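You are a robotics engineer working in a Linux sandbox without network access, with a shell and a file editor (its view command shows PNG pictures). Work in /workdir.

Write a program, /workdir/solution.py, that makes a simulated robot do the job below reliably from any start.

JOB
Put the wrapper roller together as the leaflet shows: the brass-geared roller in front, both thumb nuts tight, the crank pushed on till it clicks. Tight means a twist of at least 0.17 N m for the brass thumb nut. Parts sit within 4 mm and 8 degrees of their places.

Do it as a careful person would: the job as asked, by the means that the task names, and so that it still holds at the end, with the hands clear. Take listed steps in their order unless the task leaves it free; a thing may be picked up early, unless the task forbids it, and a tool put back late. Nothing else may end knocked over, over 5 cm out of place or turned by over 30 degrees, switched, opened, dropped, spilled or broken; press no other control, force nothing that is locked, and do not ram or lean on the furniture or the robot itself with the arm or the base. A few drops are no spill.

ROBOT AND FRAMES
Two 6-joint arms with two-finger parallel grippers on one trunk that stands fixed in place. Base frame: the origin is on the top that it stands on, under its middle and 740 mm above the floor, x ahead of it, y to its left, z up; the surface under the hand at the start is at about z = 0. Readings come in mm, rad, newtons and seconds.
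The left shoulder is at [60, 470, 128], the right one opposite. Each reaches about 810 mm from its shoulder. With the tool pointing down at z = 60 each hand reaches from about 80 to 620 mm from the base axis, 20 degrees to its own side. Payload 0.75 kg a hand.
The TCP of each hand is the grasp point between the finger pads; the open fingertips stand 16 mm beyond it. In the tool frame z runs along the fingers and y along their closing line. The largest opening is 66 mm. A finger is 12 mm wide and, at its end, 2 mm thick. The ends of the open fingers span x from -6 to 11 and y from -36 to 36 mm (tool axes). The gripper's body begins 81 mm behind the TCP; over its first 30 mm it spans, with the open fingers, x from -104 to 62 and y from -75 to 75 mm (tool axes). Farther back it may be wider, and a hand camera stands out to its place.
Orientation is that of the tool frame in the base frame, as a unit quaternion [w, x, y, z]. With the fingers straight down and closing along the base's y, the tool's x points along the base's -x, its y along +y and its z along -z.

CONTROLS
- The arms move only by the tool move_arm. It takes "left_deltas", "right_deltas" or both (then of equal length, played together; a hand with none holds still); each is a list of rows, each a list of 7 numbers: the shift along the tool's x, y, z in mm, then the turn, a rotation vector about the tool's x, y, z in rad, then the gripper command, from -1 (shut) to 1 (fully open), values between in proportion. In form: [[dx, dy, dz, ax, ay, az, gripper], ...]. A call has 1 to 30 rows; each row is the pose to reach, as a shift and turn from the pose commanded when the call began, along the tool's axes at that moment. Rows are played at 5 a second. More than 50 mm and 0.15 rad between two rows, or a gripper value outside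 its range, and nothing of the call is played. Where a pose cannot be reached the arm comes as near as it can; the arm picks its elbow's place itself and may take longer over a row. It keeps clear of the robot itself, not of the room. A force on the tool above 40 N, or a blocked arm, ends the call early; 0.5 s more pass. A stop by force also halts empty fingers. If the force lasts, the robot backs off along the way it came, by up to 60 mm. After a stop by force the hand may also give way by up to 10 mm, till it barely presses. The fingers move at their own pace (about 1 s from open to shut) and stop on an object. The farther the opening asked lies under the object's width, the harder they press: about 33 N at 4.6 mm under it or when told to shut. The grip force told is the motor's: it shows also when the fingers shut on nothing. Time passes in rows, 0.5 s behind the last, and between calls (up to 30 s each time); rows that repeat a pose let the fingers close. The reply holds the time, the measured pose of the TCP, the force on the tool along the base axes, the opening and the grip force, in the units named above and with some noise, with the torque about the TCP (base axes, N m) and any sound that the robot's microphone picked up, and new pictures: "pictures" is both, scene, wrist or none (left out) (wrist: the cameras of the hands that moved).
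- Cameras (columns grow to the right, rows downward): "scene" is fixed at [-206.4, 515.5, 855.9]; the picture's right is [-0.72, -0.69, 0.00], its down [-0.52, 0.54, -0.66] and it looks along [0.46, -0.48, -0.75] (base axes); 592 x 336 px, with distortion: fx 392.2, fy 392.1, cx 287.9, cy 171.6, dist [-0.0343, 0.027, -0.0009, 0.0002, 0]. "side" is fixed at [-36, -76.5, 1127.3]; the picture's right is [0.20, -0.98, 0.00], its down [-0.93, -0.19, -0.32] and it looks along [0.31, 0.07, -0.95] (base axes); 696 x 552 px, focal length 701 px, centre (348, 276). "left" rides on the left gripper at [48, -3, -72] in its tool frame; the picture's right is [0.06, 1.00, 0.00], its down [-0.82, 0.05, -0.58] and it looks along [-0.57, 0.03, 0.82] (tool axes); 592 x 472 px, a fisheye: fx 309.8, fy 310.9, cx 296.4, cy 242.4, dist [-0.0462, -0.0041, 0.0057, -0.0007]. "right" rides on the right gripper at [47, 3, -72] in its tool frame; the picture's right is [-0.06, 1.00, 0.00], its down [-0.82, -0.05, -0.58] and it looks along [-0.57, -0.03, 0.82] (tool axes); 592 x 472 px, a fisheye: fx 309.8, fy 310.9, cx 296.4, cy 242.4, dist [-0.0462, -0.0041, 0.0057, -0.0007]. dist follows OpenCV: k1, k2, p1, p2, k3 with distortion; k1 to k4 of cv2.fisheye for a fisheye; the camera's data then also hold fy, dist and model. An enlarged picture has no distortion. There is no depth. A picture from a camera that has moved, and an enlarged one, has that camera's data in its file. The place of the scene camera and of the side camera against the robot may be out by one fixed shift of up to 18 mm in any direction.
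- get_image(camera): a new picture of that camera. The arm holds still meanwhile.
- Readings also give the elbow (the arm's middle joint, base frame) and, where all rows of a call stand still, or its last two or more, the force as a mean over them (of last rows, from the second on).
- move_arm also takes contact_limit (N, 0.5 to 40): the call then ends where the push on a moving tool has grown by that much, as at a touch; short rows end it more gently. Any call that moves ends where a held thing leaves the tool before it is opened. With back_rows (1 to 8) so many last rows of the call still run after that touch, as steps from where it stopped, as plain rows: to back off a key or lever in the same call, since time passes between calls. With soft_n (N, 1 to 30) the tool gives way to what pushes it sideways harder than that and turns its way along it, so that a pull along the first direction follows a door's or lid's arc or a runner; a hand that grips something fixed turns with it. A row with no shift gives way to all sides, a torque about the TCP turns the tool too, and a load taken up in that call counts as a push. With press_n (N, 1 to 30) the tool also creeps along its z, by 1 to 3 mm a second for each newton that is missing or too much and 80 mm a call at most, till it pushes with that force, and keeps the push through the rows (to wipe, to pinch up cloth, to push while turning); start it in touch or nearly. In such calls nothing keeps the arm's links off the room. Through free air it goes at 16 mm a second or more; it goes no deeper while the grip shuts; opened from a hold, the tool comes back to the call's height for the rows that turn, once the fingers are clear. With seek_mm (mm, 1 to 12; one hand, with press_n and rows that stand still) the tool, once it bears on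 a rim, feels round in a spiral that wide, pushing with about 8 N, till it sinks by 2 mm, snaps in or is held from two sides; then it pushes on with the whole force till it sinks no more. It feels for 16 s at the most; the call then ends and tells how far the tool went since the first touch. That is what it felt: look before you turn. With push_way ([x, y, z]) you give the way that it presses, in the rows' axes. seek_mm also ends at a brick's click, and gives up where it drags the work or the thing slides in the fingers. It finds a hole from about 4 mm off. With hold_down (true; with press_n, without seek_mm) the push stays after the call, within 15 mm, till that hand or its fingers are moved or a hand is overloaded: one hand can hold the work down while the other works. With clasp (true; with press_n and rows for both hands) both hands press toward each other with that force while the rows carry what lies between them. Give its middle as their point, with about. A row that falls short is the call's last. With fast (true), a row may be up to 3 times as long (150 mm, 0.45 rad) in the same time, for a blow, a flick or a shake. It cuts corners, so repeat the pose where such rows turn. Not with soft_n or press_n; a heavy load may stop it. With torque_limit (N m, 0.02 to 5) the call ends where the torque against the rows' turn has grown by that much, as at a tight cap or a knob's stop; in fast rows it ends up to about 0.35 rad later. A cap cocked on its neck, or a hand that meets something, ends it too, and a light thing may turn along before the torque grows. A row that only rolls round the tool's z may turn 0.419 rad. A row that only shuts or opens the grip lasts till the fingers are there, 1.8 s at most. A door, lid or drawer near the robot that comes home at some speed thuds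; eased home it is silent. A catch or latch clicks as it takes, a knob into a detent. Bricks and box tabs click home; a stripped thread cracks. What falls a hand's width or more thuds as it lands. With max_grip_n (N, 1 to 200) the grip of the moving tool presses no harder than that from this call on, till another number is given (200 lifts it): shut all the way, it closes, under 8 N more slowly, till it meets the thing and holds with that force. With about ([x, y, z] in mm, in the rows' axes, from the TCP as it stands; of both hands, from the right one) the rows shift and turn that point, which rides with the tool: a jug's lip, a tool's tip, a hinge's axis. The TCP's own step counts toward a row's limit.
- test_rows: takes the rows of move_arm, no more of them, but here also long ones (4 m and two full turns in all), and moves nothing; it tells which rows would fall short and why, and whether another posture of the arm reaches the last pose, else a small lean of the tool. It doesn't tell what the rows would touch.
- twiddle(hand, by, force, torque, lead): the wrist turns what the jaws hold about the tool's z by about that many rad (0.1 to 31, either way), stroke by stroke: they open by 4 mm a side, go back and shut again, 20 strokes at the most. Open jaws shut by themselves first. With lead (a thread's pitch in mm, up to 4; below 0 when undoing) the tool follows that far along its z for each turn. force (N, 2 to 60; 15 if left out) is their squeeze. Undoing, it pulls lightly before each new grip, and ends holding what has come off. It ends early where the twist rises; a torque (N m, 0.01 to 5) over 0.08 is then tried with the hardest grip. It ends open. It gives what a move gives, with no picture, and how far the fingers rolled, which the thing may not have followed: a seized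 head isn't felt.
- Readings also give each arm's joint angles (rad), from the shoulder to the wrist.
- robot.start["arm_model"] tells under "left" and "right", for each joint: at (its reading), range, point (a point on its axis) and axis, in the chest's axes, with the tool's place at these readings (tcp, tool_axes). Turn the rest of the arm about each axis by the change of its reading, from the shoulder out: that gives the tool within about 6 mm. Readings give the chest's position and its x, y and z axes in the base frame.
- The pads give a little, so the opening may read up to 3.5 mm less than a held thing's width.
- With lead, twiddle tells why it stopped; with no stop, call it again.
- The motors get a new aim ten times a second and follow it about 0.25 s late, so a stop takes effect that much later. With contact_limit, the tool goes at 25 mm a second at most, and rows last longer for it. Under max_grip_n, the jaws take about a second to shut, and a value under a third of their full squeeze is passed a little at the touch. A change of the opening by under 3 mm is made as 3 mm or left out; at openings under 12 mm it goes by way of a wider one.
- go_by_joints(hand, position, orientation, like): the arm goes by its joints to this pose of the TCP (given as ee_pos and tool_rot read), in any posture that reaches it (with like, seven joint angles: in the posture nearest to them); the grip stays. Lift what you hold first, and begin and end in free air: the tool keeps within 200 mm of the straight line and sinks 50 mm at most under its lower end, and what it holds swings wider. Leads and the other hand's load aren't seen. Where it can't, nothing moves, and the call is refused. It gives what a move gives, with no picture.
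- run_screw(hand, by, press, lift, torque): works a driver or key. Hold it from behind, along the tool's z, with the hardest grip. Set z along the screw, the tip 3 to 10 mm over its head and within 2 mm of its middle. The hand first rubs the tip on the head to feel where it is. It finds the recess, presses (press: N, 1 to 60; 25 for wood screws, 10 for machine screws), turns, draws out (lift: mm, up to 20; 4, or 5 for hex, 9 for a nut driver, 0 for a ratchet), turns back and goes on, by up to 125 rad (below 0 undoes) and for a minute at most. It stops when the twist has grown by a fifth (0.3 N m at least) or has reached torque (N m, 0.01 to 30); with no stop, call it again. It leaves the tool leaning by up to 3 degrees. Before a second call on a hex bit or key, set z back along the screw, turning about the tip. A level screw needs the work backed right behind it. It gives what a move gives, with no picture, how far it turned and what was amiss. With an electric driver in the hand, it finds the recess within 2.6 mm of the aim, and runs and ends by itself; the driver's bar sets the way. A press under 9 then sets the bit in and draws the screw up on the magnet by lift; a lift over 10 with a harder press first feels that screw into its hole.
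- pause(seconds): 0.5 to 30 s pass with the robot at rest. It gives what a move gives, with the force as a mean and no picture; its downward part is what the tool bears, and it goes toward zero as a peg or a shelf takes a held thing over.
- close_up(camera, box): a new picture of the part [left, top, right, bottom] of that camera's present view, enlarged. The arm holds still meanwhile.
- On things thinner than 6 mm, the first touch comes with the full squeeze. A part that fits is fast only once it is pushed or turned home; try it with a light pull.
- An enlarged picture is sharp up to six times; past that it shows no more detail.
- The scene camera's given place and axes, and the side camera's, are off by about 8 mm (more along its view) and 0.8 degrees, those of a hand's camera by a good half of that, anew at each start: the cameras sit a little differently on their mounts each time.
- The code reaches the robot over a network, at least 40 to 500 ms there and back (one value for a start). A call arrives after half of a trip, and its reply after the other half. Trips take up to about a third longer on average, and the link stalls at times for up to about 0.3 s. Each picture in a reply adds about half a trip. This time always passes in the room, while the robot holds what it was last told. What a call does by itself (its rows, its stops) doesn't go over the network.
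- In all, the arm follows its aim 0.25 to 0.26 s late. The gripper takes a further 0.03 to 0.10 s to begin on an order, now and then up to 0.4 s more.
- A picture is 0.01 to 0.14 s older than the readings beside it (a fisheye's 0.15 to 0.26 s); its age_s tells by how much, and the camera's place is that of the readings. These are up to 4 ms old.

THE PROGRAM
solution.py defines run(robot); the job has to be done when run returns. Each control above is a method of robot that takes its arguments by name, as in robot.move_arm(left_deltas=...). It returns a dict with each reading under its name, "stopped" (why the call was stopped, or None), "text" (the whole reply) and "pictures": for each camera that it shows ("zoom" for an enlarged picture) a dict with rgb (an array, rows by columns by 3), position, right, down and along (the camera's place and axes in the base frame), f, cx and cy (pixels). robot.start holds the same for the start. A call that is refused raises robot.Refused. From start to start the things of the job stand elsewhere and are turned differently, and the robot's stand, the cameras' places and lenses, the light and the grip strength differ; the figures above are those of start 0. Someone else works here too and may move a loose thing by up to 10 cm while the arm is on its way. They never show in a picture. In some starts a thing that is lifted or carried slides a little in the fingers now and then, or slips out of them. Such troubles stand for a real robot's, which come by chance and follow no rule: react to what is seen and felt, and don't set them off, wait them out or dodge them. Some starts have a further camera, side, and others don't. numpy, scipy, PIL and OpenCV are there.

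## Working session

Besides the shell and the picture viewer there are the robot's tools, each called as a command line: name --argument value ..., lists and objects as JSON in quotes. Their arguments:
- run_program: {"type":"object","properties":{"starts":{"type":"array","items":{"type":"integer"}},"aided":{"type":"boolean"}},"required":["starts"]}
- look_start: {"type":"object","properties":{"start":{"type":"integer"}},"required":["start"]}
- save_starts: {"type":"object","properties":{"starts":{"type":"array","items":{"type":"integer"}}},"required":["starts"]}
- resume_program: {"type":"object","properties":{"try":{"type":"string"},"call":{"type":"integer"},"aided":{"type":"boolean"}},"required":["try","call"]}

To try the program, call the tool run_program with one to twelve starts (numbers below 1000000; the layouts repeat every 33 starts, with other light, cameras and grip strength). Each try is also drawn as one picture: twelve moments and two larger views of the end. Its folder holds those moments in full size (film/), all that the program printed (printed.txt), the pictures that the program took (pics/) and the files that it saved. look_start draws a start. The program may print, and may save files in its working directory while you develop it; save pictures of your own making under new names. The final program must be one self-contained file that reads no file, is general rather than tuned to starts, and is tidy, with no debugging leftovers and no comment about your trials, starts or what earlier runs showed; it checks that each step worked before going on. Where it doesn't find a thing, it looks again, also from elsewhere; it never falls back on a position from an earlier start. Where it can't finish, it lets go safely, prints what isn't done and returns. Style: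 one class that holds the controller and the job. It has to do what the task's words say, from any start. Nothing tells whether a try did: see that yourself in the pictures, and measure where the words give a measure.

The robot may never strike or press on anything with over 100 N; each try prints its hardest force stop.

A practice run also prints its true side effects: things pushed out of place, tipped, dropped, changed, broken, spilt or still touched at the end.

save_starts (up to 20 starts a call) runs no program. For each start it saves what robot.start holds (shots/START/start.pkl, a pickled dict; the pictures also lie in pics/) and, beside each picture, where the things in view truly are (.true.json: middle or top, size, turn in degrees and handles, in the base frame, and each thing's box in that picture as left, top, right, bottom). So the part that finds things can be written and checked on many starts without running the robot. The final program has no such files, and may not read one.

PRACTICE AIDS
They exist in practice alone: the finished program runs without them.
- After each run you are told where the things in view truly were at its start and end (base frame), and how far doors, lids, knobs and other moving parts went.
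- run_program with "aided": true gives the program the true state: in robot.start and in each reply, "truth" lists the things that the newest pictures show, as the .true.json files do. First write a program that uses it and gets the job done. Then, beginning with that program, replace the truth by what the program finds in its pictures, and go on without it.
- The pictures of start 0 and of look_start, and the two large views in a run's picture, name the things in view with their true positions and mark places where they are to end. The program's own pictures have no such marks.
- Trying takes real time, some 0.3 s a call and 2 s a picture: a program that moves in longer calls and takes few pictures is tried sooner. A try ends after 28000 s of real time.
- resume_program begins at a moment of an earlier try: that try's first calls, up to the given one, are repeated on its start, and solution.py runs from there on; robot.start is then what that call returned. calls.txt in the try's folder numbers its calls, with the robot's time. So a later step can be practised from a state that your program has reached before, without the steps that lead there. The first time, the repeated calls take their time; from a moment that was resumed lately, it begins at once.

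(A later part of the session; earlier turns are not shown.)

```bash
cd /workdir && W=210 tools/lg 027_start3 400 | grep -v -e 'study' -e 'roll -' -e 'roll 0.20' | sed 's/T\[-1[0-9][0-9][^T]*//; s/frame \[.*//'
```

```text
 418  673 resumed /workdir/runs/024_start3/mark_0418.pkl nut on
 421  677 DELIVER nut right 0.81 to [421.9 -88.2 139.1 -0.0 -0.0 -149.6] 0 37
 424  686   lookout 36 3.00
 428  692   hold [-0.2 -0.2 0.3 -0.3 -0.7 0.0] 21.60 at [-0.2 -90.5 161.6 0.9 0.7 -150.2] T[0, -90, 161] yaw 100 tilt 1 
 435  703   align 1.03 0.44
 436  704     step 9.90 [0.27 0.25 1.41] [0.00 0.00 0.00] [12.00 12.60 2.50]
 437  705     step 4.90 [0.46 0.45 1.15] [0.00 0.00 0.00] [11.70 12.00 3.00]
 438  706     step -0.10 [0.03 -0.20 1.53] [-0.24 -0.23 -0.00] [11.60 12.30 3.30]
 439  707     step -1.60 [-0.13 -0.29 3.01] [-0.24 -0.23 -0.00] [9.00 8.80 7.40]
 440  708     step -3.10 [-0.06 -0.22 4.58] [-0.24 -0.23 -0.00] [8.50 7.70 8.30]
 441  708     step -4.60 [-0.09 -0.25 6.04] [-0.24 -0.23 -0.00] [7.30 8.50 9.20]
 442  709     step -6.10 [-0.15 -0.33 7.61] [-0.24 -0.23 -0.00] [4.90 5.70 8.10]
 442  709   short 1.51 T[0, -90, 148] yaw 101 tilt 0 
 449  716   left at nut free 0.91 [-0.2 -90.0 138.9 -0.6 1.1 -149.9] seat 0.91 54 [-0.1 -90.1 138.9 -0.1 0.1 -150.0] T[0, -90, 148] yaw 101 tilt 0 
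 460  740     roll 5.20 [0.09 -89.46 151.81] 2.68 21.80 0.10 
 461  741   stroke 0 -0.02 0.10
 465  750     roll 5.20 [-0.44 -91.05 151.69] 2.68 22.30 0.15 
 466  752   stroke 1 0.00 0.10
 472  763     roll 5.20 [-0.25 -89.91 152.07] 2.68 21.40 0.11 
 473  764   stroke 2 0.05 0.09
 477  774     roll 5.20 [-0.06 -89.54 151.52] 2.69 22.40 0.11 
 478  775   stroke 3 0.05 0.10
 484  786     roll 5.20 [-0.43 -90.88 153.02] 2.69 21.60 0.13 
 485  787   stroke 4 0.04 0.09
 489  797     roll 5.20 [-0.31 -91.05 152.60] 2.69 22.40 0.11 
 490  798   stroke 5 0.03 0.09
 496  812     roll 5.20 [-0.43 -91.73 151.31] 2.69 21.80 0.10 
 497  813   stroke 6 0.02 0.08
 503  824     roll 5.20 [-3.04 -87.76 152.01] -1.57 21.90 -0.20 stopped in row 6 (right hand): the torque grew by the amount asked; the commanded pose is now the measured one
 505  826   stroke 7 0.12 0.08
 514  837   stroke 8 0.18 0.08
 523  848   stroke 9 0.18 0.08
 527  853   stroke 10 0.19 0.08
 531  857   stroke 11 0.18 0.08
 537  864   stroke 12 0.21 0.09
 541  868   stroke 13 0.18 0.08
 545  873   stroke 14 0.18 0.09
 549  877   stroke 15 0.17 0.09
 553  882   stroke 16 0.15 0.09
 557  886   stroke 17 0.16 0.09
 559  889 TROUBLE a nut did not get tight
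 568  899   stroke 0 0.17 0.10
 575  908   stroke 1 0.19 0.08
 581  914   stroke 2 0.18 0.09
 585  919   stroke 3 0.20 0.10
 589  923   stroke 4 0.18 0.10
 595  930   stroke 5 0.18 0.10
 599  935   stroke 6 0.23 0.10
 602  939   left at nut free 0.89 [0.5 -90.4 134.7 0.7 0.0 0.0] seat 0.86 33 [0.1 -90.5 133.3 0.1 0.0 -0.0] T[0, -90, 142] yaw 70 tilt 0 
 602  939 TROUBLE no hand can take the nut
 609  954 TROUBLE no hand can take the nut
 616  970 TROUBLE no hand can take the nut
 624  988 TROUBLE no hand can take the nut
 630 1002 PLAN nut [288.5 -73.7 8.2 0.2 -0.1 -1.1] left 1.30 open 47 to [419.9 91.4 139.1 0.0 0.0 60.6] 0 37
 635 1016   seen [-0.6 0.2 0.0 0.1 0.1 0.4]
 643 1028   at grasp [3.5 -2.9 -3.6 0.3 0.7 0.1]
 644 1030   shut [2.6 -2.5 -0.3 0.4 0.5 0.2] 21.80
 645 1031 DELIVER nut left 0.08 to [420.2 91.8 139.1 0.0 0.0 60.5] 0 37
 649 1050   lookout 36 2.82
 653 1056   hold [-1.1 0.1 0.0 -0.3 -0.0 -0.1] 21.80 at [-1.9 89.5 161.9 -0.6 -0.2 60.4] T[-2, 89, 161] yaw -17 tilt 1 T[0, -90, 142] yaw 70 tilt 0 
 655 1060   align 2.12 0.26
 656 1061     step 9.99 [0.29 0.12 1.32] [0.00 0.00 0.00] [4.10 -3.10 -1.20]
 657 1062     step 4.99 [1.40 -0.30 4.01] [0.00 0.00 0.00] [8.10 -8.50 1.90]
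 658 1063     step -0.01 [0.39 -0.01 1.72] [-0.74 0.19 -0.00] [9.20 -8.80 -0.10]
 659 1064     step -1.51 [0.37 0.02 3.23] [-0.97 0.22 -0.00] [7.50 -7.50 8.30]
 660 1065     step -3.01 [0.35 0.04 4.74] [-1.20 0.25 -0.00] [6.20 -7.30 8.40]
 661 1066     step -4.51 [0.36 0.03 6.09] [-1.44 0.30 -0.00] [6.30 -7.30 9.30]
 662 1066     step -6.01 [0.35 0.04 7.61] [-1.69 0.36 -0.00] [6.20 -6.10 9.10]
 662 1066   short 1.60 T[0, 90, 148] yaw -18 tilt 0 T[0, -90, 142] yaw 70 tilt 0 
 669 1073   left at nut free 0.86 [-0.1 90.0 139.1 0.3 1.5 60.5] seat 0.86 59 [0.2 90.1 139.1 0.1 0.1 60.0] T[0, 90, 148] yaw -17 tilt 0 T[0, -90, 142] yaw 70 tilt 0 
 682 1103     roll 5.20 [2.96 88.85 153.93] -2.68 21.80 0.10 
 683 1104   stroke 0 0.01 0.11
 687 1114     roll 5.20 [1.22 89.65 152.49] -2.69 21.80 0.11 
 688 1115   stroke 1 0.02 0.07
 692 1124     roll 5.20 [0.71 89.58 152.07] -2.69 22.40 0.13 
 693 1125   stroke 2 0.05 0.08
 697 1134     roll 5.20 [1.43 89.43 151.72] -2.69 21.40 0.08 
 698 1136   stroke 3 0.02 0.07
 702 1145     roll 5.20 [0.61 89.77 151.17] -2.69 22.40 0.13 
 703 1146   stroke 4 0.04 0.07
 710 1159     roll 5.20 [0.81 89.60 153.09] -2.68 21.60 0.11 
 711 1161   stroke 5 0.03 0.07
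 715 1173     roll 5.20 [-0.61 90.36 153.51] -2.68 22.40 0.16 
 716 1174   stroke 6 0.04 0.06
 722 1184   stroke 7 0.20 0.06
 726 1189   stroke 8 0.22 0.06
 730 1195   stroke 9 0.18 0.07
 734 1202     roll 5.20 [-10.42 92.10 152.83] 0.78 0.00 -0.11 stopped in row 10 (left hand): the held thing left the tool; the commanded pose is now the measured one
 736 1204   stroke 10 0.12 0.07
 744 1215 TROUBLE the fingers did not shut on the nut
 759 1235   stroke 0 0.34 0.07
 762 1239   left at nut free 0.82 [0.2 90.1 134.4 0.7 -0.2 -0.5] seat 0.79 36 [0.0 90.3 133.4 0.0 -0.0 -0.0] T[0, 90, 142] yaw -34 tilt 0 T[-1, -90, 142] yaw 68 tilt 0 
 762 1239 PLAN guard [382.9 -193.9 8.1 0.1 0.4 -179.6] right 3.47 open 48 to [285.8 0.9 8.0 0.0 0.0 -89.6] 0 38
 767 1252   seen [0.8 -0.2 -0.3 0.0 -0.0 -0.2]
 770 1257   at grasp [-0.6 -1.0 -1.2 -0.2 -0.1 0.1]
 771 1258   shut [-0.4 -1.3 -0.8 -0.1 -0.1 0.1] 23.10
 772 1260 DELIVER guard right 3.47 to [285.8 0.9 8.0 0.0 0.0 -89.6] 0 38
 775 1275   lookout 61 0.80
 779 1280   hold [-0.1 -0.4 0.2 -1.0 -0.6 0.1] 23.10 at [-138.4 -9.1 71.8 -0.3 -1.8 -87.5] 
 782 1285   align 5.41 1.02
 785 1286   hold [-0.0 -0.0 0.1 -0.0 -0.2 0.0] 23.10 at [-140.9 -8.5 77.9 -0.1 -0.0 -87.4] 
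 786 1288   align 1.10 1.30
 787 1289     step 16.00 [0.48 0.14 1.25] [-0.42 0.30 0.00] [1.40 1.30 2.30]
 788 1290     step 11.00 [0.57 0.71 0.56] [-0.65 0.30 0.00] [0.80 0.40 2.90]
 789 1290     step 6.00 [-0.03 -0.37 -1.93] [-0.89 0.05 0.00] [1.20 4.80 2.60]
 790 1291     step 2.44 [0.32 -0.12 -0.34] [-0.84 0.35 0.00] [1.00 3.00 2.30]
 791 1292     step 0.84 [0.40 0.14 0.88] [-0.84 0.35 0.00] [0.90 1.50 2.40]
 792 1293     step -0.66 [0.30 0.17 1.37] [-1.07 0.26 0.00] [3.70 7.60 2.90]
 792 1293   short 0.71 
 798 1298 PLAN guard [285.9 1.9 7.6 -0.1 -0.1 -89.5] left 3.47 open 48 to [429.9 119.4 20.0 -3.5 0.1 -2.1] 12 29
 804 1313   seen [0.0 0.3 0.1 -0.0 0.0 0.2]
 809 1320   at grasp [0.0 -1.0 0.2 0.1 0.3 0.2]
 810 1321   shut [-0.5 -1.1 1.3 0.0 0.1 0.0] 23.10
 811 1323 DELIVER guard left 3.49 to [429.9 119.4 20.0 -3.5 0.1 -2.1] 9 38
 815 1342   lookout 26 2.47
 820 1350   hold [-0.6 0.0 0.2 -0.3 0.2 -0.1] 23.10 at [-1.0 133.6 110.0 -4.7 0.1 0.3] T[0, 133, 111] yaw 88 tilt 5 
 822 1353   align 2.48 0.46
 823 1354     step 16.55 [-1.20 0.56 -1.04] [0.00 0.00 0.00] [-5.70 7.50 -2.70]
 824 1355     step 8.55 [1.23 1.64 -0.63] [0.67 -0.48 0.48] [-5.80 8.30 -2.60]
 825 1356     step 0.55 [2.99 5.43 -0.79] [0.10 -1.17 1.21] [-7.60 10.80 -3.10]
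 826 1357     step -2.95 [3.38 7.56 0.78] [-0.68 -2.53 2.66] [-7.30 11.40 -1.30]
 827 1358     step -5.58 [4.76 8.75 0.66] [-0.15 -2.94 3.06] [-8.10 13.60 -2.00]
 828 1359     step -7.08 [5.54 9.26 1.56] [-0.15 -2.94 3.06] [-3.40 10.40 2.00]
 831 1360   hold [0.1 -0.0 0.0 -0.3 -0.8 -0.2] 23.10 at [4.3 125.4 88.7 -2.3 1.1 1.4] T[6, 125, 90] yaw 89 tilt 2 
 838 1371   align 7.85 8.36
 841 1372   hold [0.0 0.1 -0.1 0.6 -0.2 -0.1] 23.10 at [4.6 125.2 91.9 -2.5 0.0 0.6] T[6, 125, 93] yaw 88 tilt 2 
 848 1383   align 6.86 8.41
 851 1384   hold [0.0 0.1 0.0 0.4 -0.2 -0.1] 23.10 at [4.8 125.4 92.9 -2.9 -0.1 0.8] T[6, 125, 94] yaw 88 tilt 2 
 858 1395   align 7.21 9.63
 859 1396     step 9.01 [6.54 4.89 0.08] [-2.18 -2.12 0.03] [0.00 7.80 4.40]
 860 1397     step 4.01 [6.38 4.92 3.47] [-2.94 -1.54 0.02] [5.60 0.60 7.80]
 861 1398     step -0.99 [6.21 4.83 8.31] [-3.78 -0.91 0.01] [5.50 3.70 11.70]
 862 1398     step -0.99 [5.96 4.98 8.34] [-4.20 -0.60 0.00] [8.00 0.20 6.40]
 863 1400     step -0.99 [5.91 4.94 8.38] [-4.20 -0.60 0.00] [-6.20 13.00 8.70]
 864 1401     step -0.99 [5.91 4.94 8.38] [-4.20 -0.60 0.00] [7.10 1.90 5.90]
 865 1402     step -0.99 [5.49 5.24 8.52] [-4.20 -0.60 0.00] [7.30 0.20 6.80]
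 866 1403     step -0.99 [5.63 5.10 8.53] [-4.20 -0.60 0.00] [-5.00 12.10 7.70]
 866 1403   short 7.60 T[8, 126, 88] yaw 88 tilt 3 
 866 1403 TROUBLE the guard did not go in
 869 1406 DELIVER guard left 3.47 to [430.1 119.1 20.0 -3.5 0.1 -2.2] 9 38
 870 1407   lookout 27 2.47
 874 1410   hold [0.2 0.2 -0.4 1.3 -0.7 -0.2] 23.10 at [-1.7 127.9 111.4 -3.2 0.1 -0.7] T[0, 128, 112] yaw 87 tilt 3 
 878 1416   align 8.72 0.76
 881 1417   hold [-0.0 0.0 0.1 0.3 0.2 -0.0] 23.10 at [-0.3 137.3 110.6 -3.2 -0.1 -0.0] T[1, 137, 111] yaw 88 tilt 3 
 883 1421   align 0.91 0.85
 884 1422     step 16.54 [1.42 1.92 0.22] [0.32 0.21 -0.24] [-1.40 3.00 0.10]
 885 1423     step 8.54 [-1.44 1.17 -2.83] [-0.48 -0.07 0.09] [-5.40 6.70 -2.50]
 886 1424     step 1.65 [1.78 4.59 -3.17] [0.34 -1.13 1.16] [-7.00 9.80 -1.20]
 887 1425     step -0.67 [2.60 5.73 -2.01] [-0.14 -2.94 3.06] [-6.60 11.20 -1.50]
 888 1426     step -2.31 [3.44 6.65 -1.66] [-0.14 -2.94 3.06] [-7.70 12.90 -1.10]
 889 1427     step -3.81 [4.43 7.38 -1.35] [-0.14 -2.94 3.06] [-7.80 14.50 -1.70]
 892 1428   hold [-0.2 -0.0 0.3 -0.5 0.2 -0.2] 23.10 at [3.9 125.3 88.2 -2.5 0.3 1.0] T[5, 126, 90] yaw 88 tilt 2 
 899 1438   align 7.77 9.65
 902 1440   hold [0.4 -0.1 -0.5 -0.4 -0.5 -0.1] 23.10 at [5.4 125.1 92.4 -3.4 0.3 0.7] T[7, 126, 94] yaw 88 tilt 3 
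 909 1450   align 7.99 7.42
 912 1452   hold [-0.0 -0.0 -0.1 -0.0 -0.1 -0.1] 23.10 at [4.1 124.7 92.5 -3.1 0.2 0.5] T[6, 125, 94] yaw 88 tilt 2 
 919 1462   align 6.62 6.76
 920 1463     step 9.02 [4.05 4.61 0.89] [-1.50 -2.62 0.03] [0.30 6.40 6.10]
 921 1464     step 4.02 [4.80 4.53 3.94] [-1.51 -2.62 0.03] [-1.20 8.50 10.40]
 922 1465     step -0.98 [5.79 4.32 8.61] [-1.77 -2.42 0.03] [1.20 7.00 16.90]
 923 1466     step -0.98 [5.91 4.51 8.65] [-2.63 -1.77 0.02] [5.60 1.30 6.80]
 924 1467     step -0.98 [5.90 4.51 8.72] [-3.59 -1.05 0.01] [1.90 5.10 9.40]
 925 1468     step -0.98 [5.41 4.76 8.67] [-4.06 -0.70 0.01] [7.80 0.90 7.00]
 926 1469     step -0.98 [4.86 4.92 8.77] [-4.20 -0.60 0.01] [6.30 -2.10 5.90]
 927 1470     step -0.98 [5.13 4.58 8.76] [-4.20 -0.60 0.01] [-5.50 11.00 8.70]
 927 1470   short 7.85 T[7, 125, 88] yaw 88 tilt 2 
 927 1470 TROUBLE the guard did not go in
 930 1474 DELIVER guard left 3.25 to [430.0 118.6 20.0 -3.5 0.1 -2.1] 9 38
 931 1475   lookout 27 2.47
 935 1478   hold [-0.2 0.2 0.3 1.3 -0.8 0.0] 23.10 at [-1.1 129.7 111.9 -3.2 0.3 -0.7] T[0, 130, 113] yaw 87 tilt 3 
 937 1481   align 7.06 0.83
 940 1482   hold [0.1 0.0 -0.1 0.4 0.2 -0.0] 23.10 at [-0.1 136.6 111.1 -3.3 -0.1 0.1] T[1, 136, 112] yaw 88 tilt 4 
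 945 1491   align 1.18 0.86
 946 1492     step 16.56 [0.30 0.84 0.47] [0.00 0.00 0.00] [-3.40 4.70 -0.40]
 947 1492     step 8.56 [-0.21 0.96 -1.27] [-0.31 -0.01 0.02] [-6.20 7.30 -3.50]
 948 1493     step 0.69 [3.64 5.13 0.17] [-0.28 -0.59 0.63] [-7.50 10.50 -1.70]
 949 1494     step -3.41 [4.63 7.59 1.25] [-1.71 -1.74 1.88] [-6.00 11.20 -1.00]
 950 1495     step -5.96 [5.78 9.01 1.88] [-1.43 -1.95 2.09] [-6.60 11.90 -1.50]
 953 1496   hold [0.3 -0.1 -0.4 -0.8 -0.4 -0.1] 23.10 at [5.5 125.3 90.4 -2.9 0.4 1.0] T[7, 125, 91] yaw 89 tilt 2 
 960 1507   align 8.13 9.07
 963 1508   hold [0.1 -0.1 -0.1 -0.7 -0.6 -0.1] 23.10 at [4.8 124.6 91.1 -4.0 0.3 0.8] T[6, 126, 92] yaw 88 tilt 3 
 970 1519   align 7.76 7.73
 973 1520   hold [0.1 -0.0 -0.2 0.1 0.1 -0.1] 23.10 at [4.4 124.7 90.4 -3.1 -0.0 1.0] T[6, 126, 92] yaw 89 tilt 2 
 980 1531   align 6.90 8.65
 981 1532     step 9.02 [5.13 4.81 0.69] [-2.45 -1.91 0.03] [2.50 4.90 4.50]
 982 1532     step 4.02 [5.21 4.61 4.17] [-2.94 -1.54 0.02] [3.30 4.60 12.80]
 983 1533     step -0.98 [5.31 4.88 9.08] [-3.52 -1.11 0.02] [3.10 5.50 15.00]
 984 1534     step -0.98 [5.22 5.05 9.09] [-4.20 -0.60 0.01] [6.90 0.50 5.70]
 985 1536     step -0.98 [5.09 5.08 9.19] [-4.20 -0.60 0.01] [-3.60 11.40 7.70]
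 986 1537     step -0.98 [4.88 4.93 9.15] [-4.20 -0.60 0.01] [8.00 -0.30 5.80]
 987 1538     step -0.98 [4.73 4.94 9.18] [-4.20 -0.60 0.01] [6.80 -0.80 5.90]
 988 1539     step -0.98 [4.76 4.96 9.10] [-4.20 -0.60 0.01] [-4.70 9.40 6.90]
 988 1539   short 8.19 T[7, 125, 89] yaw 88 tilt 3 
 988 1539 TROUBLE the guard did not go in
 991 1542 DELIVER guard left 3.42 to [429.5 118.0 20.0 -3.5 0.1 -2.2] 9 38
 992 1544   lookout 26 2.47
 996 1546   hold [0.1 0.1 -0.1 1.2 -0.2 0.1] 23.30 at [-1.1 130.3 114.2 -3.2 -0.2 -0.7] T[0, 131, 115] yaw 87 tilt 3 
1003 1557   align 7.36 0.66
1006 1558   hold [-0.2 0.1 0.3 0.4 0.5 -0.1] 23.10 at [-0.9 136.4 108.7 -3.1 -0.4 -0.0] T[0, 136, 109] yaw 88 tilt 3 
1013 1569   align 2.10 0.86
1014 1570     step 16.52 [0.05 1.61 -1.26] [0.03 -0.30 0.31] [-6.10 7.00 -3.20]
1015 1570     step 8.52 [-1.06 1.40 0.30] [0.13 -1.11 1.15] [-6.20 6.90 -1.60]
1016 1571     step 0.52 [3.33 5.58 -0.23] [0.87 -1.52 1.55] [-6.40 11.20 -1.20]
1017 1572     step -3.45 [4.95 8.02 1.01] [-0.14 -2.94 3.06] [-5.80 10.40 -2.00]
1018 1573     step -6.11 [6.09 9.57 1.80] [-0.14 -2.94 3.06] [-3.10 10.50 2.50]
1021 1574   hold [-0.3 -0.1 0.4 -0.8 0.0 -0.1] 23.10 at [5.4 125.6 89.7 -2.9 0.1 1.1] T[6, 125, 91] yaw 89 tilt 2 
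1028 1585   align 8.29 9.34
1031 1586   hold [0.2 -0.0 -0.3 0.0 -0.4 -0.1] 23.10 at [4.7 125.7 94.5 -3.3 0.1 1.1] T[6, 126, 95] yaw 89 tilt 3 
1038 1597   align 7.79 9.35
1041 1598   hold [0.0 -0.0 0.0 -0.2 -0.0 -0.1] 23.10 at [5.9 125.5 93.9 -3.5 -0.3 0.9] T[7, 125, 95] yaw 89 tilt 3 
1048 1609   align 8.16 9.32
1049 1610     step 9.00 [6.36 5.24 -0.56] [-2.53 -1.85 0.02] [2.60 5.70 4.80]
1050 1611     step 4.00 [5.97 5.57 4.12] [-3.29 -1.29 0.01] [5.90 2.00 8.90]
1051 1612     step -1.00 [5.55 5.76 9.18] [-4.07 -0.70 0.01] [4.30 3.30 12.10]
1052 1612     step -1.00 [5.61 5.69 9.16] [-4.20 -0.60 0.00] [4.40 3.70 8.60]
1053 1614     step -1.00 [5.86 5.45 9.13] [-4.20 -0.60 0.00] [-4.80 13.30 7.20]
1054 1615     step -1.00 [5.45 5.54 9.17] [-4.20 -0.60 0.00] [6.40 2.00 7.10]
1055 1616     step -1.00 [5.07 5.69 9.21] [-4.20 -0.60 0.00] [7.20 -2.10 6.00]
1056 1617     step -1.00 [5.04 5.64 9.16] [-4.20 -0.60 0.00] [-4.90 10.40 7.20]
1056 1617   short 8.24 T[8, 126, 89] yaw 89 tilt 4 
1056 1617 TROUBLE the guard did not go in
1059 1620 DELIVER guard left 3.00 to [285.8 0.9 8.0 0.0 0.0 0.5] 0 38
1065 1648   lookout 44 0.78
1069 1654   hold [-0.2 -0.0 0.3 0.1 -0.1 -0.0] 23.10 at [-150.9 -14.7 81.2 -1.1 -0.1 1.8] 
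1071 1658   align 9.75 0.98
1074 1659   hold [0.1 0.0 0.0 -0.2 0.0 -0.1] 23.10 at [-144.0 -7.4 76.8 -0.1 -0.2 2.6] 
1075 1661   align 1.47 0.55
1076 1662     step 16.00 [-0.69 0.10 -0.66] [0.00 0.00 0.00] [-0.40 1.90 0.50]
1077 1663     step 11.00 [-0.39 -1.03 -0.35] [0.35 -0.23 -0.00] [1.00 -1.20 3.10]
1078 1664     step 6.00 [-0.63 -0.39 -0.60] [0.53 0.17 -0.00] [-0.70 -0.80 2.10]
1079 1665     step 1.11 [-0.67 -0.82 0.13] [0.85 0.28 -0.00] [0.40 -1.60 1.60]
1080 1665     step -0.39 [-0.16 -1.75 1.17] [1.18 0.66 -0.00] [0.90 -4.30 1.60]
1080 1665   short 0.78 
1087 1672 PLAN guard [282.7 1.7 7.2 -0.1 -0.1 0.5] left 3.47 open 48 to [433.7 118.5 20.0 -3.5 0.1 -1.8] 12 29
1091 1680   seen [-0.2 -0.1 0.7 0.0 0.2 0.2]
1094 1684   at grasp [0.2 1.8 -1.1 0.2 -0.1 0.0]
1095 1686   shut [0.5 0.8 1.8 0.4 0.1 -0.0] 23.00
1096 1688 DELIVER guard left 3.32 to [433.7 118.5 20.0 -3.5 0.1 -1.8] 12 38
1100 1707   lookout 26 2.46
1105 1715   hold [-0.0 0.1 0.1 0.2 0.2 -0.1] 22.80 at [4.3 134.4 111.2 -4.5 0.0 0.2] T[6, 134, 112] yaw 88 tilt 5 
1108 1720   align 4.79 0.45
1111 1721   hold [-0.1 0.0 0.1 0.2 0.3 -0.0] 22.80 at [-0.7 135.6 109.2 -3.5 -0.0 -0.2] T[0, 136, 110] yaw 88 tilt 4 
1113 1725   align 1.31 0.90
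1114 1726     step 16.52 [-0.81 0.55 -0.24] [-0.06 0.16 -0.17] [-4.80 5.40 -1.80]
1115 1727     step 8.52 [-0.50 1.09 -1.02] [0.30 0.04 -0.05] [-6.40 9.10 -3.20]
1116 1728     step 0.52 [1.65 5.91 -0.36] [0.54 -0.51 0.51] [-7.30 9.60 -1.20]
1117 1729     step -3.54 [3.88 7.94 0.60] [-0.19 -2.25 2.35] [-6.50 12.50 -3.00]
1118 1730     step -5.71 [4.38 9.19 2.10] [-0.16 -2.94 3.06] [-4.70 10.80 -0.50]
1121 1731   hold [0.1 -0.0 -0.0 -0.7 -0.3 -0.2] 22.80 at [3.5 125.6 90.4 -2.8 0.6 1.4] T[5, 126, 91] yaw 89 tilt 2 
1128 1742   align 6.94 7.01
1131 1743   hold [0.1 0.1 -0.3 0.3 -0.5 -0.4] 22.80 at [3.2 125.0 93.3 -2.8 0.5 0.7] T[5, 126, 94] yaw 88 tilt 2 
1138 1753   align 6.27 8.80
1141 1755   hold [-0.1 0.0 0.1 0.5 0.3 -0.1] 22.80 at [6.3 125.2 92.8 -2.9 -0.7 0.5] T[8, 125, 94] yaw 88 tilt 3 
1148 1766   align 7.89 9.03
1149 1766     step 6.01 [5.61 5.44 0.78] [-2.34 -1.99 -0.00] [2.60 5.90 5.00]
1150 1767     step 1.01 [5.67 5.27 3.97] [-2.83 -1.63 -0.01] [3.20 3.60 12.30]
1151 1768     step -3.47 [5.51 5.29 8.29] [-3.39 -1.21 -0.02] [5.30 1.80 10.70]
1152 1769     step -3.47 [5.23 5.45 8.35] [-4.11 -0.67 -0.03] [7.60 -1.50 5.10]
1153 1770     step -3.47 [5.26 5.40 8.30] [-4.20 -0.60 -0.03] [-7.40 14.00 7.50]
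1154 1771     step -3.47 [5.25 5.32 8.39] [-4.20 -0.60 -0.03] [7.90 1.20 4.60]
1155 1772     step -3.47 [4.93 5.53 8.36] [-4.20 -0.60 -0.03] [7.30 -0.60 5.60]
1156 1774     step -3.47 [5.09 5.27 8.17] [-4.20 -0.60 -0.03] [-5.20 10.30 6.70]
1156 1774   short 4.70 T[7, 125, 89] yaw 89 tilt 3 
1156 1774 TROUBLE the guard did not go in
1159 1777 DELIVER guard left 3.14 to [430.9 117.2 20.0 -3.5 0.1 -2.0] 12 38
1160 1778   lookout 27 2.47
1164 1780   hold [-0.1 0.2 -0.2 1.0 -0.0 -0.3] 23.00 at [-2.0 128.7 114.1 -3.8 -0.2 -0.2] T[-1, 128, 115] yaw 87 tilt 4 
1166 1784   align 8.73 0.81
1169 1785   hold [-0.2 0.0 0.3 0.3 0.2 0.0] 23.00 at [-0.2 137.0 108.2 -3.1 -0.2 0.1] T[1, 136, 109] yaw 88 tilt 3 
1174 1793   align 1.83 0.63
1175 1794     step 16.52 [0.36 -0.72 -0.62] [0.05 -0.20 0.20] [-4.30 5.30 -2.50]
1176 1795     step 8.52 [0.56 1.17 -1.22] [-0.16 -0.15 0.16] [-6.10 7.60 -2.50]
1177 1796     step 0.52 [3.76 5.72 -1.35] [-0.37 -0.82 0.87] [-7.10 11.20 -2.10]
1178 1797     step -2.75 [4.37 7.21 0.43] [-1.16 -2.17 2.29] [-7.20 12.50 -0.60]
1179 1798     step -5.08 [5.72 8.52 0.46] [-0.52 -2.66 2.78] [-7.80 13.50 -0.90]
1180 1799     step -6.58 [6.06 9.51 1.29] [-0.15 -2.94 3.06] [-8.20 14.20 -1.10]
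1183 1800   hold [-0.1 -0.1 0.1 -0.5 0.1 -0.1] 23.00 at [5.2 125.9 88.9 -2.5 0.5 1.5] T[7, 125, 90] yaw 89 tilt 3 
1190 1811   align 8.52 9.13
1193 1812   hold [0.3 -0.0 -0.3 -0.3 -0.6 -0.1] 23.00 at [5.1 125.3 90.8 -3.7 0.3 0.7] T[7, 126, 92] yaw 88 tilt 3 
1200 1823   align 8.36 8.54
1203 1824   hold [0.2 -0.1 -0.2 -0.4 -0.5 -0.1] 23.00 at [5.1 124.7 92.2 -3.7 0.2 0.4] T[7, 126, 94] yaw 88 tilt 3 
1210 1835   align 7.89 8.77
1211 1836     step 6.00 [5.73 4.28 0.34] [-2.25 -2.06 0.01] [2.10 5.50 5.80]
1212 1837     step 1.00 [5.67 4.68 3.93] [-2.89 -1.58 0.01] [4.70 1.20 10.10]
1213 1838     step -3.46 [5.40 4.93 8.39] [-3.60 -1.05 -0.00] [5.10 1.60 11.40]
1214 1839     step -3.46 [5.28 5.02 8.35] [-4.20 -0.60 -0.01] [6.40 -0.10 5.50]
1215 1840     step -3.46 [5.17 5.03 8.40] [-4.20 -0.60 -0.01] [-2.30 9.30 8.50]
1216 1841     step -3.46 [5.16 4.95 8.40] [-4.20 -0.60 -0.01] [6.10 0.90 4.20]
1217 1842     step -3.46 [4.93 5.07 8.50] [-4.20 -0.60 -0.01] [7.40 -1.30 5.60]
1218 1843     step -3.46 [5.11 4.88 8.40] [-4.20 -0.60 -0.01] [-6.70 10.70 6.90]
1218 1843   short 4.98 T[7, 125, 89] yaw 88 tilt 3 
1218 1843 TROUBLE the guard did not go in
1221 1847 DELIVER guard left 3.16 to [430.8 116.6 20.0 -3.5 0.1 -2.1] 12 38
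1222 1848   lookout 27 2.47
1226 1850   hold [-0.1 0.2 -0.0 1.4 -0.0 -0.1] 23.00 at [-0.1 129.8 112.8 -3.5 -0.5 -0.8] T[1, 130, 114] yaw 87 tilt 3 
1233 1861   align 6.71 0.85
1236 1862   hold [0.1 -0.0 -0.1 0.3 0.1 0.0] 23.00 at [-0.0 137.6 109.2 -2.9 -0.1 -0.2] T[1, 137, 110] yaw 88 tilt 3 
1240 1869   align 1.03 0.42
1241 1870     step 16.53 [0.21 1.52 -0.65] [0.00 0.00 0.00] [-5.40 6.40 -2.10]
1242 1871     step 8.53 [0.24 0.99 -1.44] [-0.07 -0.59 0.62] [-5.80 7.10 -2.50]
1243 1872     step 0.79 [3.02 5.50 -0.50] [-0.14 -1.27 1.32] [-6.80 10.70 -2.00]
1244 1872     step -3.18 [4.07 8.06 0.95] [-0.75 -2.48 2.61] [-6.60 11.60 -1.60]
1245 1873     step -6.07 [5.66 9.60 0.71] [-0.15 -2.94 3.06] [-8.20 13.70 -2.20]
1248 1874   hold [-0.2 -0.1 0.3 -0.8 0.3 -0.1] 23.00 at [5.1 125.6 88.9 -3.1 0.1 1.5] T[6, 126, 90] yaw 89 tilt 3 
1255 1886   align 8.51 9.29
1258 1887   hold [0.3 -0.1 -0.4 -0.4 -0.9 -0.1] 23.00 at [5.5 125.2 92.3 -3.4 0.8 0.8] T[7, 125, 93] yaw 88 tilt 3 
1265 1898   align 8.40 8.73
1268 1899   hold [0.0 0.0 -0.1 -0.3 0.1 -0.1] 23.00 at [5.0 124.9 91.1 -3.7 -0.4 0.9] T[7, 125, 92] yaw 88 tilt 3 
1275 1910   align 7.61 9.96
1276 1911     step 6.00 [6.27 4.94 4.47] [-2.77 -1.68 0.01] [5.90 1.70 4.30]
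1277 1912     step 1.00 [4.70 4.72 4.14] [-3.62 -1.04 0.00] [6.40 -0.30 8.10]
1278 1913     step -3.68 [4.39 4.79 8.71] [-4.03 -0.73 -0.00] [4.60 3.40 14.30]
1279 1914     step -3.68 [4.38 4.77 8.71] [-4.20 -0.60 -0.00] [3.50 3.90 8.00]
1280 1915     step -3.68 [4.45 4.62 8.67] [-4.20 -0.60 -0.00] [-4.90 10.50 4.70]
1281 1916     step -3.68 [4.29 4.68 8.71] [-4.20 -0.60 -0.00] [7.40 -0.20 6.90]
1282 1917     step -3.68 [3.58 5.10 8.59] [-4.20 -0.60 -0.00] [7.30 -2.00 6.10]
1283 1918     step -3.68 [3.59 4.90 8.64] [-4.20 -0.60 -0.00] [-5.70 10.90 6.50]
1283 1918   short 5.00 T[6, 126, 89] yaw 88 tilt 3 
1283 1918 TROUBLE the guard did not go in
1286 1921 DELIVER guard left 3.09 to [430.4 115.9 20.0 -3.5 0.1 -2.2] 12 38
1287 1922   lookout 27 2.47
1291 1925   hold [-0.6 0.1 0.5 1.1 0.5 -0.1] 23.00 at [-2.3 131.5 112.6 -3.1 -0.7 -0.5] T[-1, 132, 114] yaw 87 tilt 3 
1298 1935   align 6.27 0.58
1301 1936   hold [0.1 0.0 -0.1 0.5 0.2 -0.0] 23.00 at [0.2 136.4 109.8 -2.8 -0.2 -0.1] T[2, 136, 111] yaw 88 tilt 3 
1303 1940   align 0.93 0.58
1304 1941     step 16.53 [2.22 0.93 1.20] [-0.24 -0.03 0.04] [0.00 1.60 1.80]
1305 1942     step 8.53 [0.77 1.79 -0.04] [-1.46 0.27 -0.22] [-0.50 0.90 1.70]
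1306 1943     step 0.53 [2.17 5.56 -2.27] [-1.83 -0.07 0.15] [-5.60 8.60 -0.90]
1307 1944     step -1.98 [2.20 7.11 -0.75] [-1.94 -1.57 1.70] [-7.50 10.70 -1.70]
1308 1945     step -4.15 [2.85 8.34 -0.79] [-0.75 -2.48 2.61] [-7.80 13.00 -2.90]
1309 1946     step -5.65 [3.54 9.07 0.01] [-0.14 -2.94 3.06] [-8.60 12.60 -2.30]
1312 1947   hold [0.3 -0.1 -0.2 -0.9 -0.4 -0.2] 23.00 at [2.6 125.2 88.1 -3.1 1.0 1.1] T[4, 126, 89] yaw 89 tilt 3 
1319 1958   align 7.59 7.90
1322 1959   hold [0.6 -0.1 -0.8 -0.9 -1.1 -0.1] 23.00 at [3.4 124.6 93.7 -3.8 1.1 0.5] T[5, 126, 95] yaw 88 tilt 3 
1329 1970   align 7.37 7.48
1332 1971   hold [-0.4 -0.0 0.4 0.2 0.4 0.0] 23.00 at [4.4 124.5 91.1 -3.0 -0.5 0.6] T[6, 125, 92] yaw 88 tilt 2 
1339 1982   align 6.54 7.34
1340 1982     step 6.01 [5.09 4.64 1.86] [-1.93 -2.31 0.01] [1.00 6.80 5.90]
1341 1983     step 1.01 [5.54 4.38 4.16] [-2.37 -1.97 0.01] [2.60 5.30 13.00]
1342 1984     step -3.68 [5.59 4.66 8.76] [-3.08 -1.44 0.00] [3.00 3.90 12.30]
1343 1985     step -3.68 [5.43 4.78 8.81] [-3.95 -0.78 -0.01] [5.80 0.50 6.40]
1344 1986     step -3.68 [5.64 4.48 8.66] [-4.20 -0.60 -0.01] [-4.50 13.40 7.40]
1345 1988     step -3.68 [5.36 4.64 8.83] [-4.20 -0.60 -0.01] [7.30 0.30 5.50]
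1346 1988     step -3.68 [4.93 4.82 8.78] [-4.20 -0.60 -0.01] [8.20 -2.40 5.90]
1347 1990     step -3.68 [5.24 4.52 8.67] [-4.20 -0.60 -0.01] [-6.20 12.50 7.90]
1347 1990   short 5.01 T[7, 125, 88] yaw 89 tilt 3 
1347 1990 TROUBLE the guard did not go in
1350 1993 DELIVER guard left 3.00 to [285.8 0.9 8.0 0.0 0.0 0.5] 0 38
1356 2021   lookout 43 0.78
1360 2027   hold [-0.2 0.1 0.2 0.8 -0.7 -0.0] 23.00 at [-150.9 -13.4 78.4 -0.3 0.2 2.0] 
1363 2032   align 10.73 1.33
1366 2034   hold [-0.1 0.0 0.2 -0.0 0.3 -0.0] 23.00 at [-143.2 -4.6 77.4 0.2 -0.3 2.2] 
1367 2036   align 1.33 1.66
1368 2036     step 16.00 [-0.11 -0.31 3.81] [0.27 0.60 -0.00] [1.70 -2.60 1.60]
1369 2038     step 11.00 [0.08 -0.31 1.04] [0.25 0.86 0.00] [0.40 -0.60 2.00]
1370 2038     step 6.00 [-0.11 -0.76 1.48] [0.25 0.86 0.00] [1.10 -0.90 2.00]
1371 2039     step 1.00 [-0.63 0.72 0.77] [0.26 1.29 0.00] [0.60 -1.20 2.40]
1372 2040     step -0.50 [-0.45 0.65 1.36] [0.57 0.90 -0.00] [-0.60 1.70 5.80]
1372 2040   short 0.86 
1378 2046 PLAN guard [286.1 2.6 7.9 0.3 -0.4 0.1] left 3.47 open 48 to [433.3 116.2 20.0 -3.5 0.1 -1.7] 12 29
1383 2060   seen [0.3 -0.3 0.4 -0.2 0.4 0.2]
1386 2065   at grasp [-0.1 1.1 -0.2 0.0 0.1 0.2]
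1387 2066   shut [-0.5 1.2 1.9 -0.2 0.0 0.2] 23.00
1388 2068 DELIVER guard left 3.15 to [431.3 115.7 20.0 -3.5 0.1 -1.7] 12 38
1391 2079   lookout 27 2.41
1396 2088   hold [0.2 0.1 -0.8 0.8 0.2 -0.4] 23.00 at [-2.9 134.6 111.1 -5.0 0.2 0.4] T[-2, 134, 111] yaw 88 tilt 5 
1401 2095   align 3.29 0.80
1402 2096     step 16.51 [1.24 1.39 -1.68] [0.11 0.28 -0.29] [-7.10 7.90 -2.60]
1403 2097     step 8.51 [0.89 0.41 -0.72] [-0.44 -0.59 0.62] [-6.80 8.20 -3.10]
1404 2098     step 0.70 [2.75 5.27 -0.09] [-0.83 -0.99 1.05] [-5.30 9.00 -0.60]
1405 2099     step -3.28 [3.52 7.55 0.92] [-1.36 -2.02 2.14] [-6.90 10.80 -1.30]
1406 2100     step -5.64 [5.05 8.61 0.49] [-0.74 -2.49 2.61] [-8.70 13.40 -1.90]
1409 2101   hold [-0.1 -0.0 0.2 -0.4 0.0 -0.3] 22.80 at [5.1 126.0 88.9 -1.9 0.1 1.5] T[5, 125, 89] yaw 89 tilt 2 
1416 2112   align 8.27 7.35
1419 2113   hold [-0.0 -0.1 -0.2 -0.9 0.0 -0.5] 22.80 at [3.5 126.0 93.3 -2.4 -0.0 1.1] T[4, 126, 94] yaw 89 tilt 3 
1426 2124   align 6.60 11.44
1429 2125   hold [0.5 -0.1 -0.1 -0.8 -0.2 -0.4] 22.80 at [7.4 126.2 93.2 -2.5 -0.6 1.2] T[8, 126, 93] yaw 89 tilt 3 
1436 2136   align 8.93 9.81
1437 2137     step 6.01 [6.76 5.64 -0.61] [-2.21 -2.09 0.00] [2.30 7.20 5.50]
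1438 2138     step 1.11 [6.49 5.77 4.21] [-2.88 -1.59 -0.01] [7.30 -0.60 9.10]
1439 2138     step -3.71 [6.23 5.89 9.05] [-3.68 -0.99 -0.02] [6.50 2.10 12.50]
1440 2140     step -3.71 [5.93 6.06 9.47] [-4.20 -0.60 -0.03] [5.90 0.90 4.40]
1441 2141     step -3.71 [6.15 5.73 9.29] [-4.20 -0.60 -0.03] [-5.60 13.10 8.80]
1442 2142     step -3.71 [5.81 5.96 9.34] [-4.20 -0.60 -0.03] [7.60 0.60 8.00]
1443 2143     step -3.71 [5.47 6.08 9.37] [-4.20 -0.60 -0.03] [5.50 0.60 5.40]
1444 2144     step -3.71 [5.20 5.83 9.23] [-4.20 -0.60 -0.03] [-6.60 11.60 7.40]
1444 2144   short 5.53 T[7, 125, 88] yaw 89 tilt 4 
1444 2144 TROUBLE the guard did not go in
1444 2144 Traceback (most recent call last):
  File "solution.py", line 15, in run
    for sort in LEAFLET_ORDER: j.mount(sort)
                               ~~~~~~~^^^^^^
  File "/workdir/v/all_b2104e11.py", line 1694, in mount
    self.deliver(arm)
    ~~~~~~~~~~~~^^^^^
  File "/workdir/v/all_b2104e11.py", line 1568, in deliver
    raise RuntimeError(f'the {thing.sort.name} did not go in')
RuntimeError: the guard did not go in
```

```bash
cd /workdir
W=110 tools/lg 027_start3 500 760 | grep -e 'roll 0.20' -e 'roll -' | awk '{print $1,$4,$5,$6,$7,$8,$9,$10}' | paste - - | cut -c1-130 | head -42
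```

```text
502 0.20 [-0.77 -90.48 152.02] -2.51 22.40 0.20	506 -1.13 [-1.74 -86.78 159.83] -2.70 37.90 -0.06
513 0.20 [-0.21 -90.26 153.05] -2.52 22.40 0.26	515 -0.20 [-0.42 -90.19 155.43] -2.69 38.40 -0.09
522 0.20 [-0.16 -90.14 152.22] -2.51 22.40 0.26	524 -0.20 [-0.64 -90.29 152.07] -2.69 38.40 -0.08
526 0.20 [-0.32 -90.11 152.27] -2.51 22.40 0.27	528 -0.20 [0.44 -89.28 151.94] -2.69 38.40 -0.10
530 0.20 [-0.04 -90.15 151.71] -2.52 22.40 0.26	532 -0.20 [-1.36 -90.22 152.20] -2.69 38.40 -0.12
536 0.20 [1.14 -89.84 153.09] -2.52 22.40 0.29	538 -0.19 [0.42 -90.92 152.86] -2.69 38.40 -0.07
540 0.20 [-0.36 -90.11 152.73] -2.52 22.40 0.27	542 -0.20 [0.02 -89.76 152.43] -2.69 38.40 -0.11
544 0.20 [-0.50 -90.17 152.40] -2.51 22.40 0.27	546 -0.20 [-0.49 -90.28 152.49] -2.69 38.40 -0.11
548 0.20 [-0.46 -90.26 152.51] -2.51 22.40 0.26	550 -0.20 [-0.30 -90.31 152.70] -2.69 38.40 -0.11
552 0.20 [-1.10 -90.28 152.90] -2.52 22.40 0.24	554 -0.20 [-0.62 -89.73 153.07] -2.69 38.40 -0.08
556 0.20 [-0.94 -90.12 152.96] -2.52 22.40 0.25	558 -0.20 [-0.67 -89.77 149.82] -2.69 38.40 -0.12
563 0.20 [-0.20 -91.79 166.71] -2.51 46.10 0.10	567 0.20 [-0.84 -90.33 153.78] -2.51 22.40 0.27
569 -0.20 [-1.10 -90.86 153.91] -2.69 38.40 -0.07	574 0.20 [-1.07 -90.27 153.89] -2.51 22.40 0.27
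576 -0.20 [-1.12 -90.94 154.45] -2.69 38.40 -0.12	580 0.20 [-0.84 -90.30 153.75] -2.52 22.40 0.27
582 -0.20 [-0.45 -90.06 154.65] -2.69 38.40 -0.10	584 0.20 [0.29 -90.17 154.77] -2.51 22.40 0.29
586 -0.20 [0.06 -90.17 153.50] -2.69 38.40 -0.10	588 0.20 [-1.24 -90.25 153.56] -2.51 22.40 0.27
590 -0.20 [-1.41 -91.15 153.91] -2.69 38.40 -0.09	594 0.20 [0.43 -90.10 153.50] -2.51 22.40 0.27
596 -0.20 [0.13 -90.53 153.48] -2.69 38.40 -0.08	598 0.20 [-1.25 -90.52 153.54] -2.51 22.40 0.32
676 0.20 [-0.16 88.93 164.37] 2.52 45.60 0.11	681 0.20 [0.36 87.37 155.12] 2.52 22.30 0.12
684 -5.40 [1.16 89.75 152.99] 2.69 37.70 -0.03	686 0.20 [0.52 88.95 153.17] 2.51 21.80 0.09
689 -5.40 [0.08 89.67 152.74] 2.69 37.70 -0.09	691 0.20 [0.28 89.05 152.56] 2.51 22.40 0.12
694 -5.40 [1.06 89.10 152.35] 2.69 38.40 -0.06	696 0.20 [0.43 88.30 152.45] 2.51 21.40 0.09
699 -5.40 [0.25 89.27 152.07] 2.68 37.60 -0.07	701 0.20 [0.34 89.18 152.17] 2.51 22.40 0.11
704 -5.40 [1.07 88.22 151.06] 2.69 38.40 -0.05	709 0.20 [0.23 89.07 153.96] 2.51 21.60 0.10
712 -5.40 [-0.22 89.70 154.10] 2.69 37.60 -0.03	714 0.20 [0.18 90.80 154.28] 2.52 22.40 0.10
717 -5.40 [-0.56 89.96 154.89] 2.69 38.40 -0.05	721 0.20 [0.29 89.14 153.07] 2.52 21.60 0.26
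723 -0.20 [0.28 89.21 153.13] 2.69 37.60 -0.08	725 0.20 [0.27 89.53 153.22] 2.51 21.60 0.28
727 -0.20 [0.43 89.05 153.12] 2.69 37.60 -0.11	729 0.20 [0.22 89.85 152.54] 2.51 21.60 0.25
731 -0.20 [0.10 90.03 152.49] 2.69 37.60 -0.07	733 0.20 [0.23 89.75 152.49] 2.51 21.60 0.18
737 -1.92 [-18.64 73.80 162.43] 2.68 38.10 -0.41	751 0.20 [-1.69 98.01 160.77] 2.51 45.60 0.07
758 0.20 [1.38 90.29 151.56] 2.49 22.30 0.41	
```

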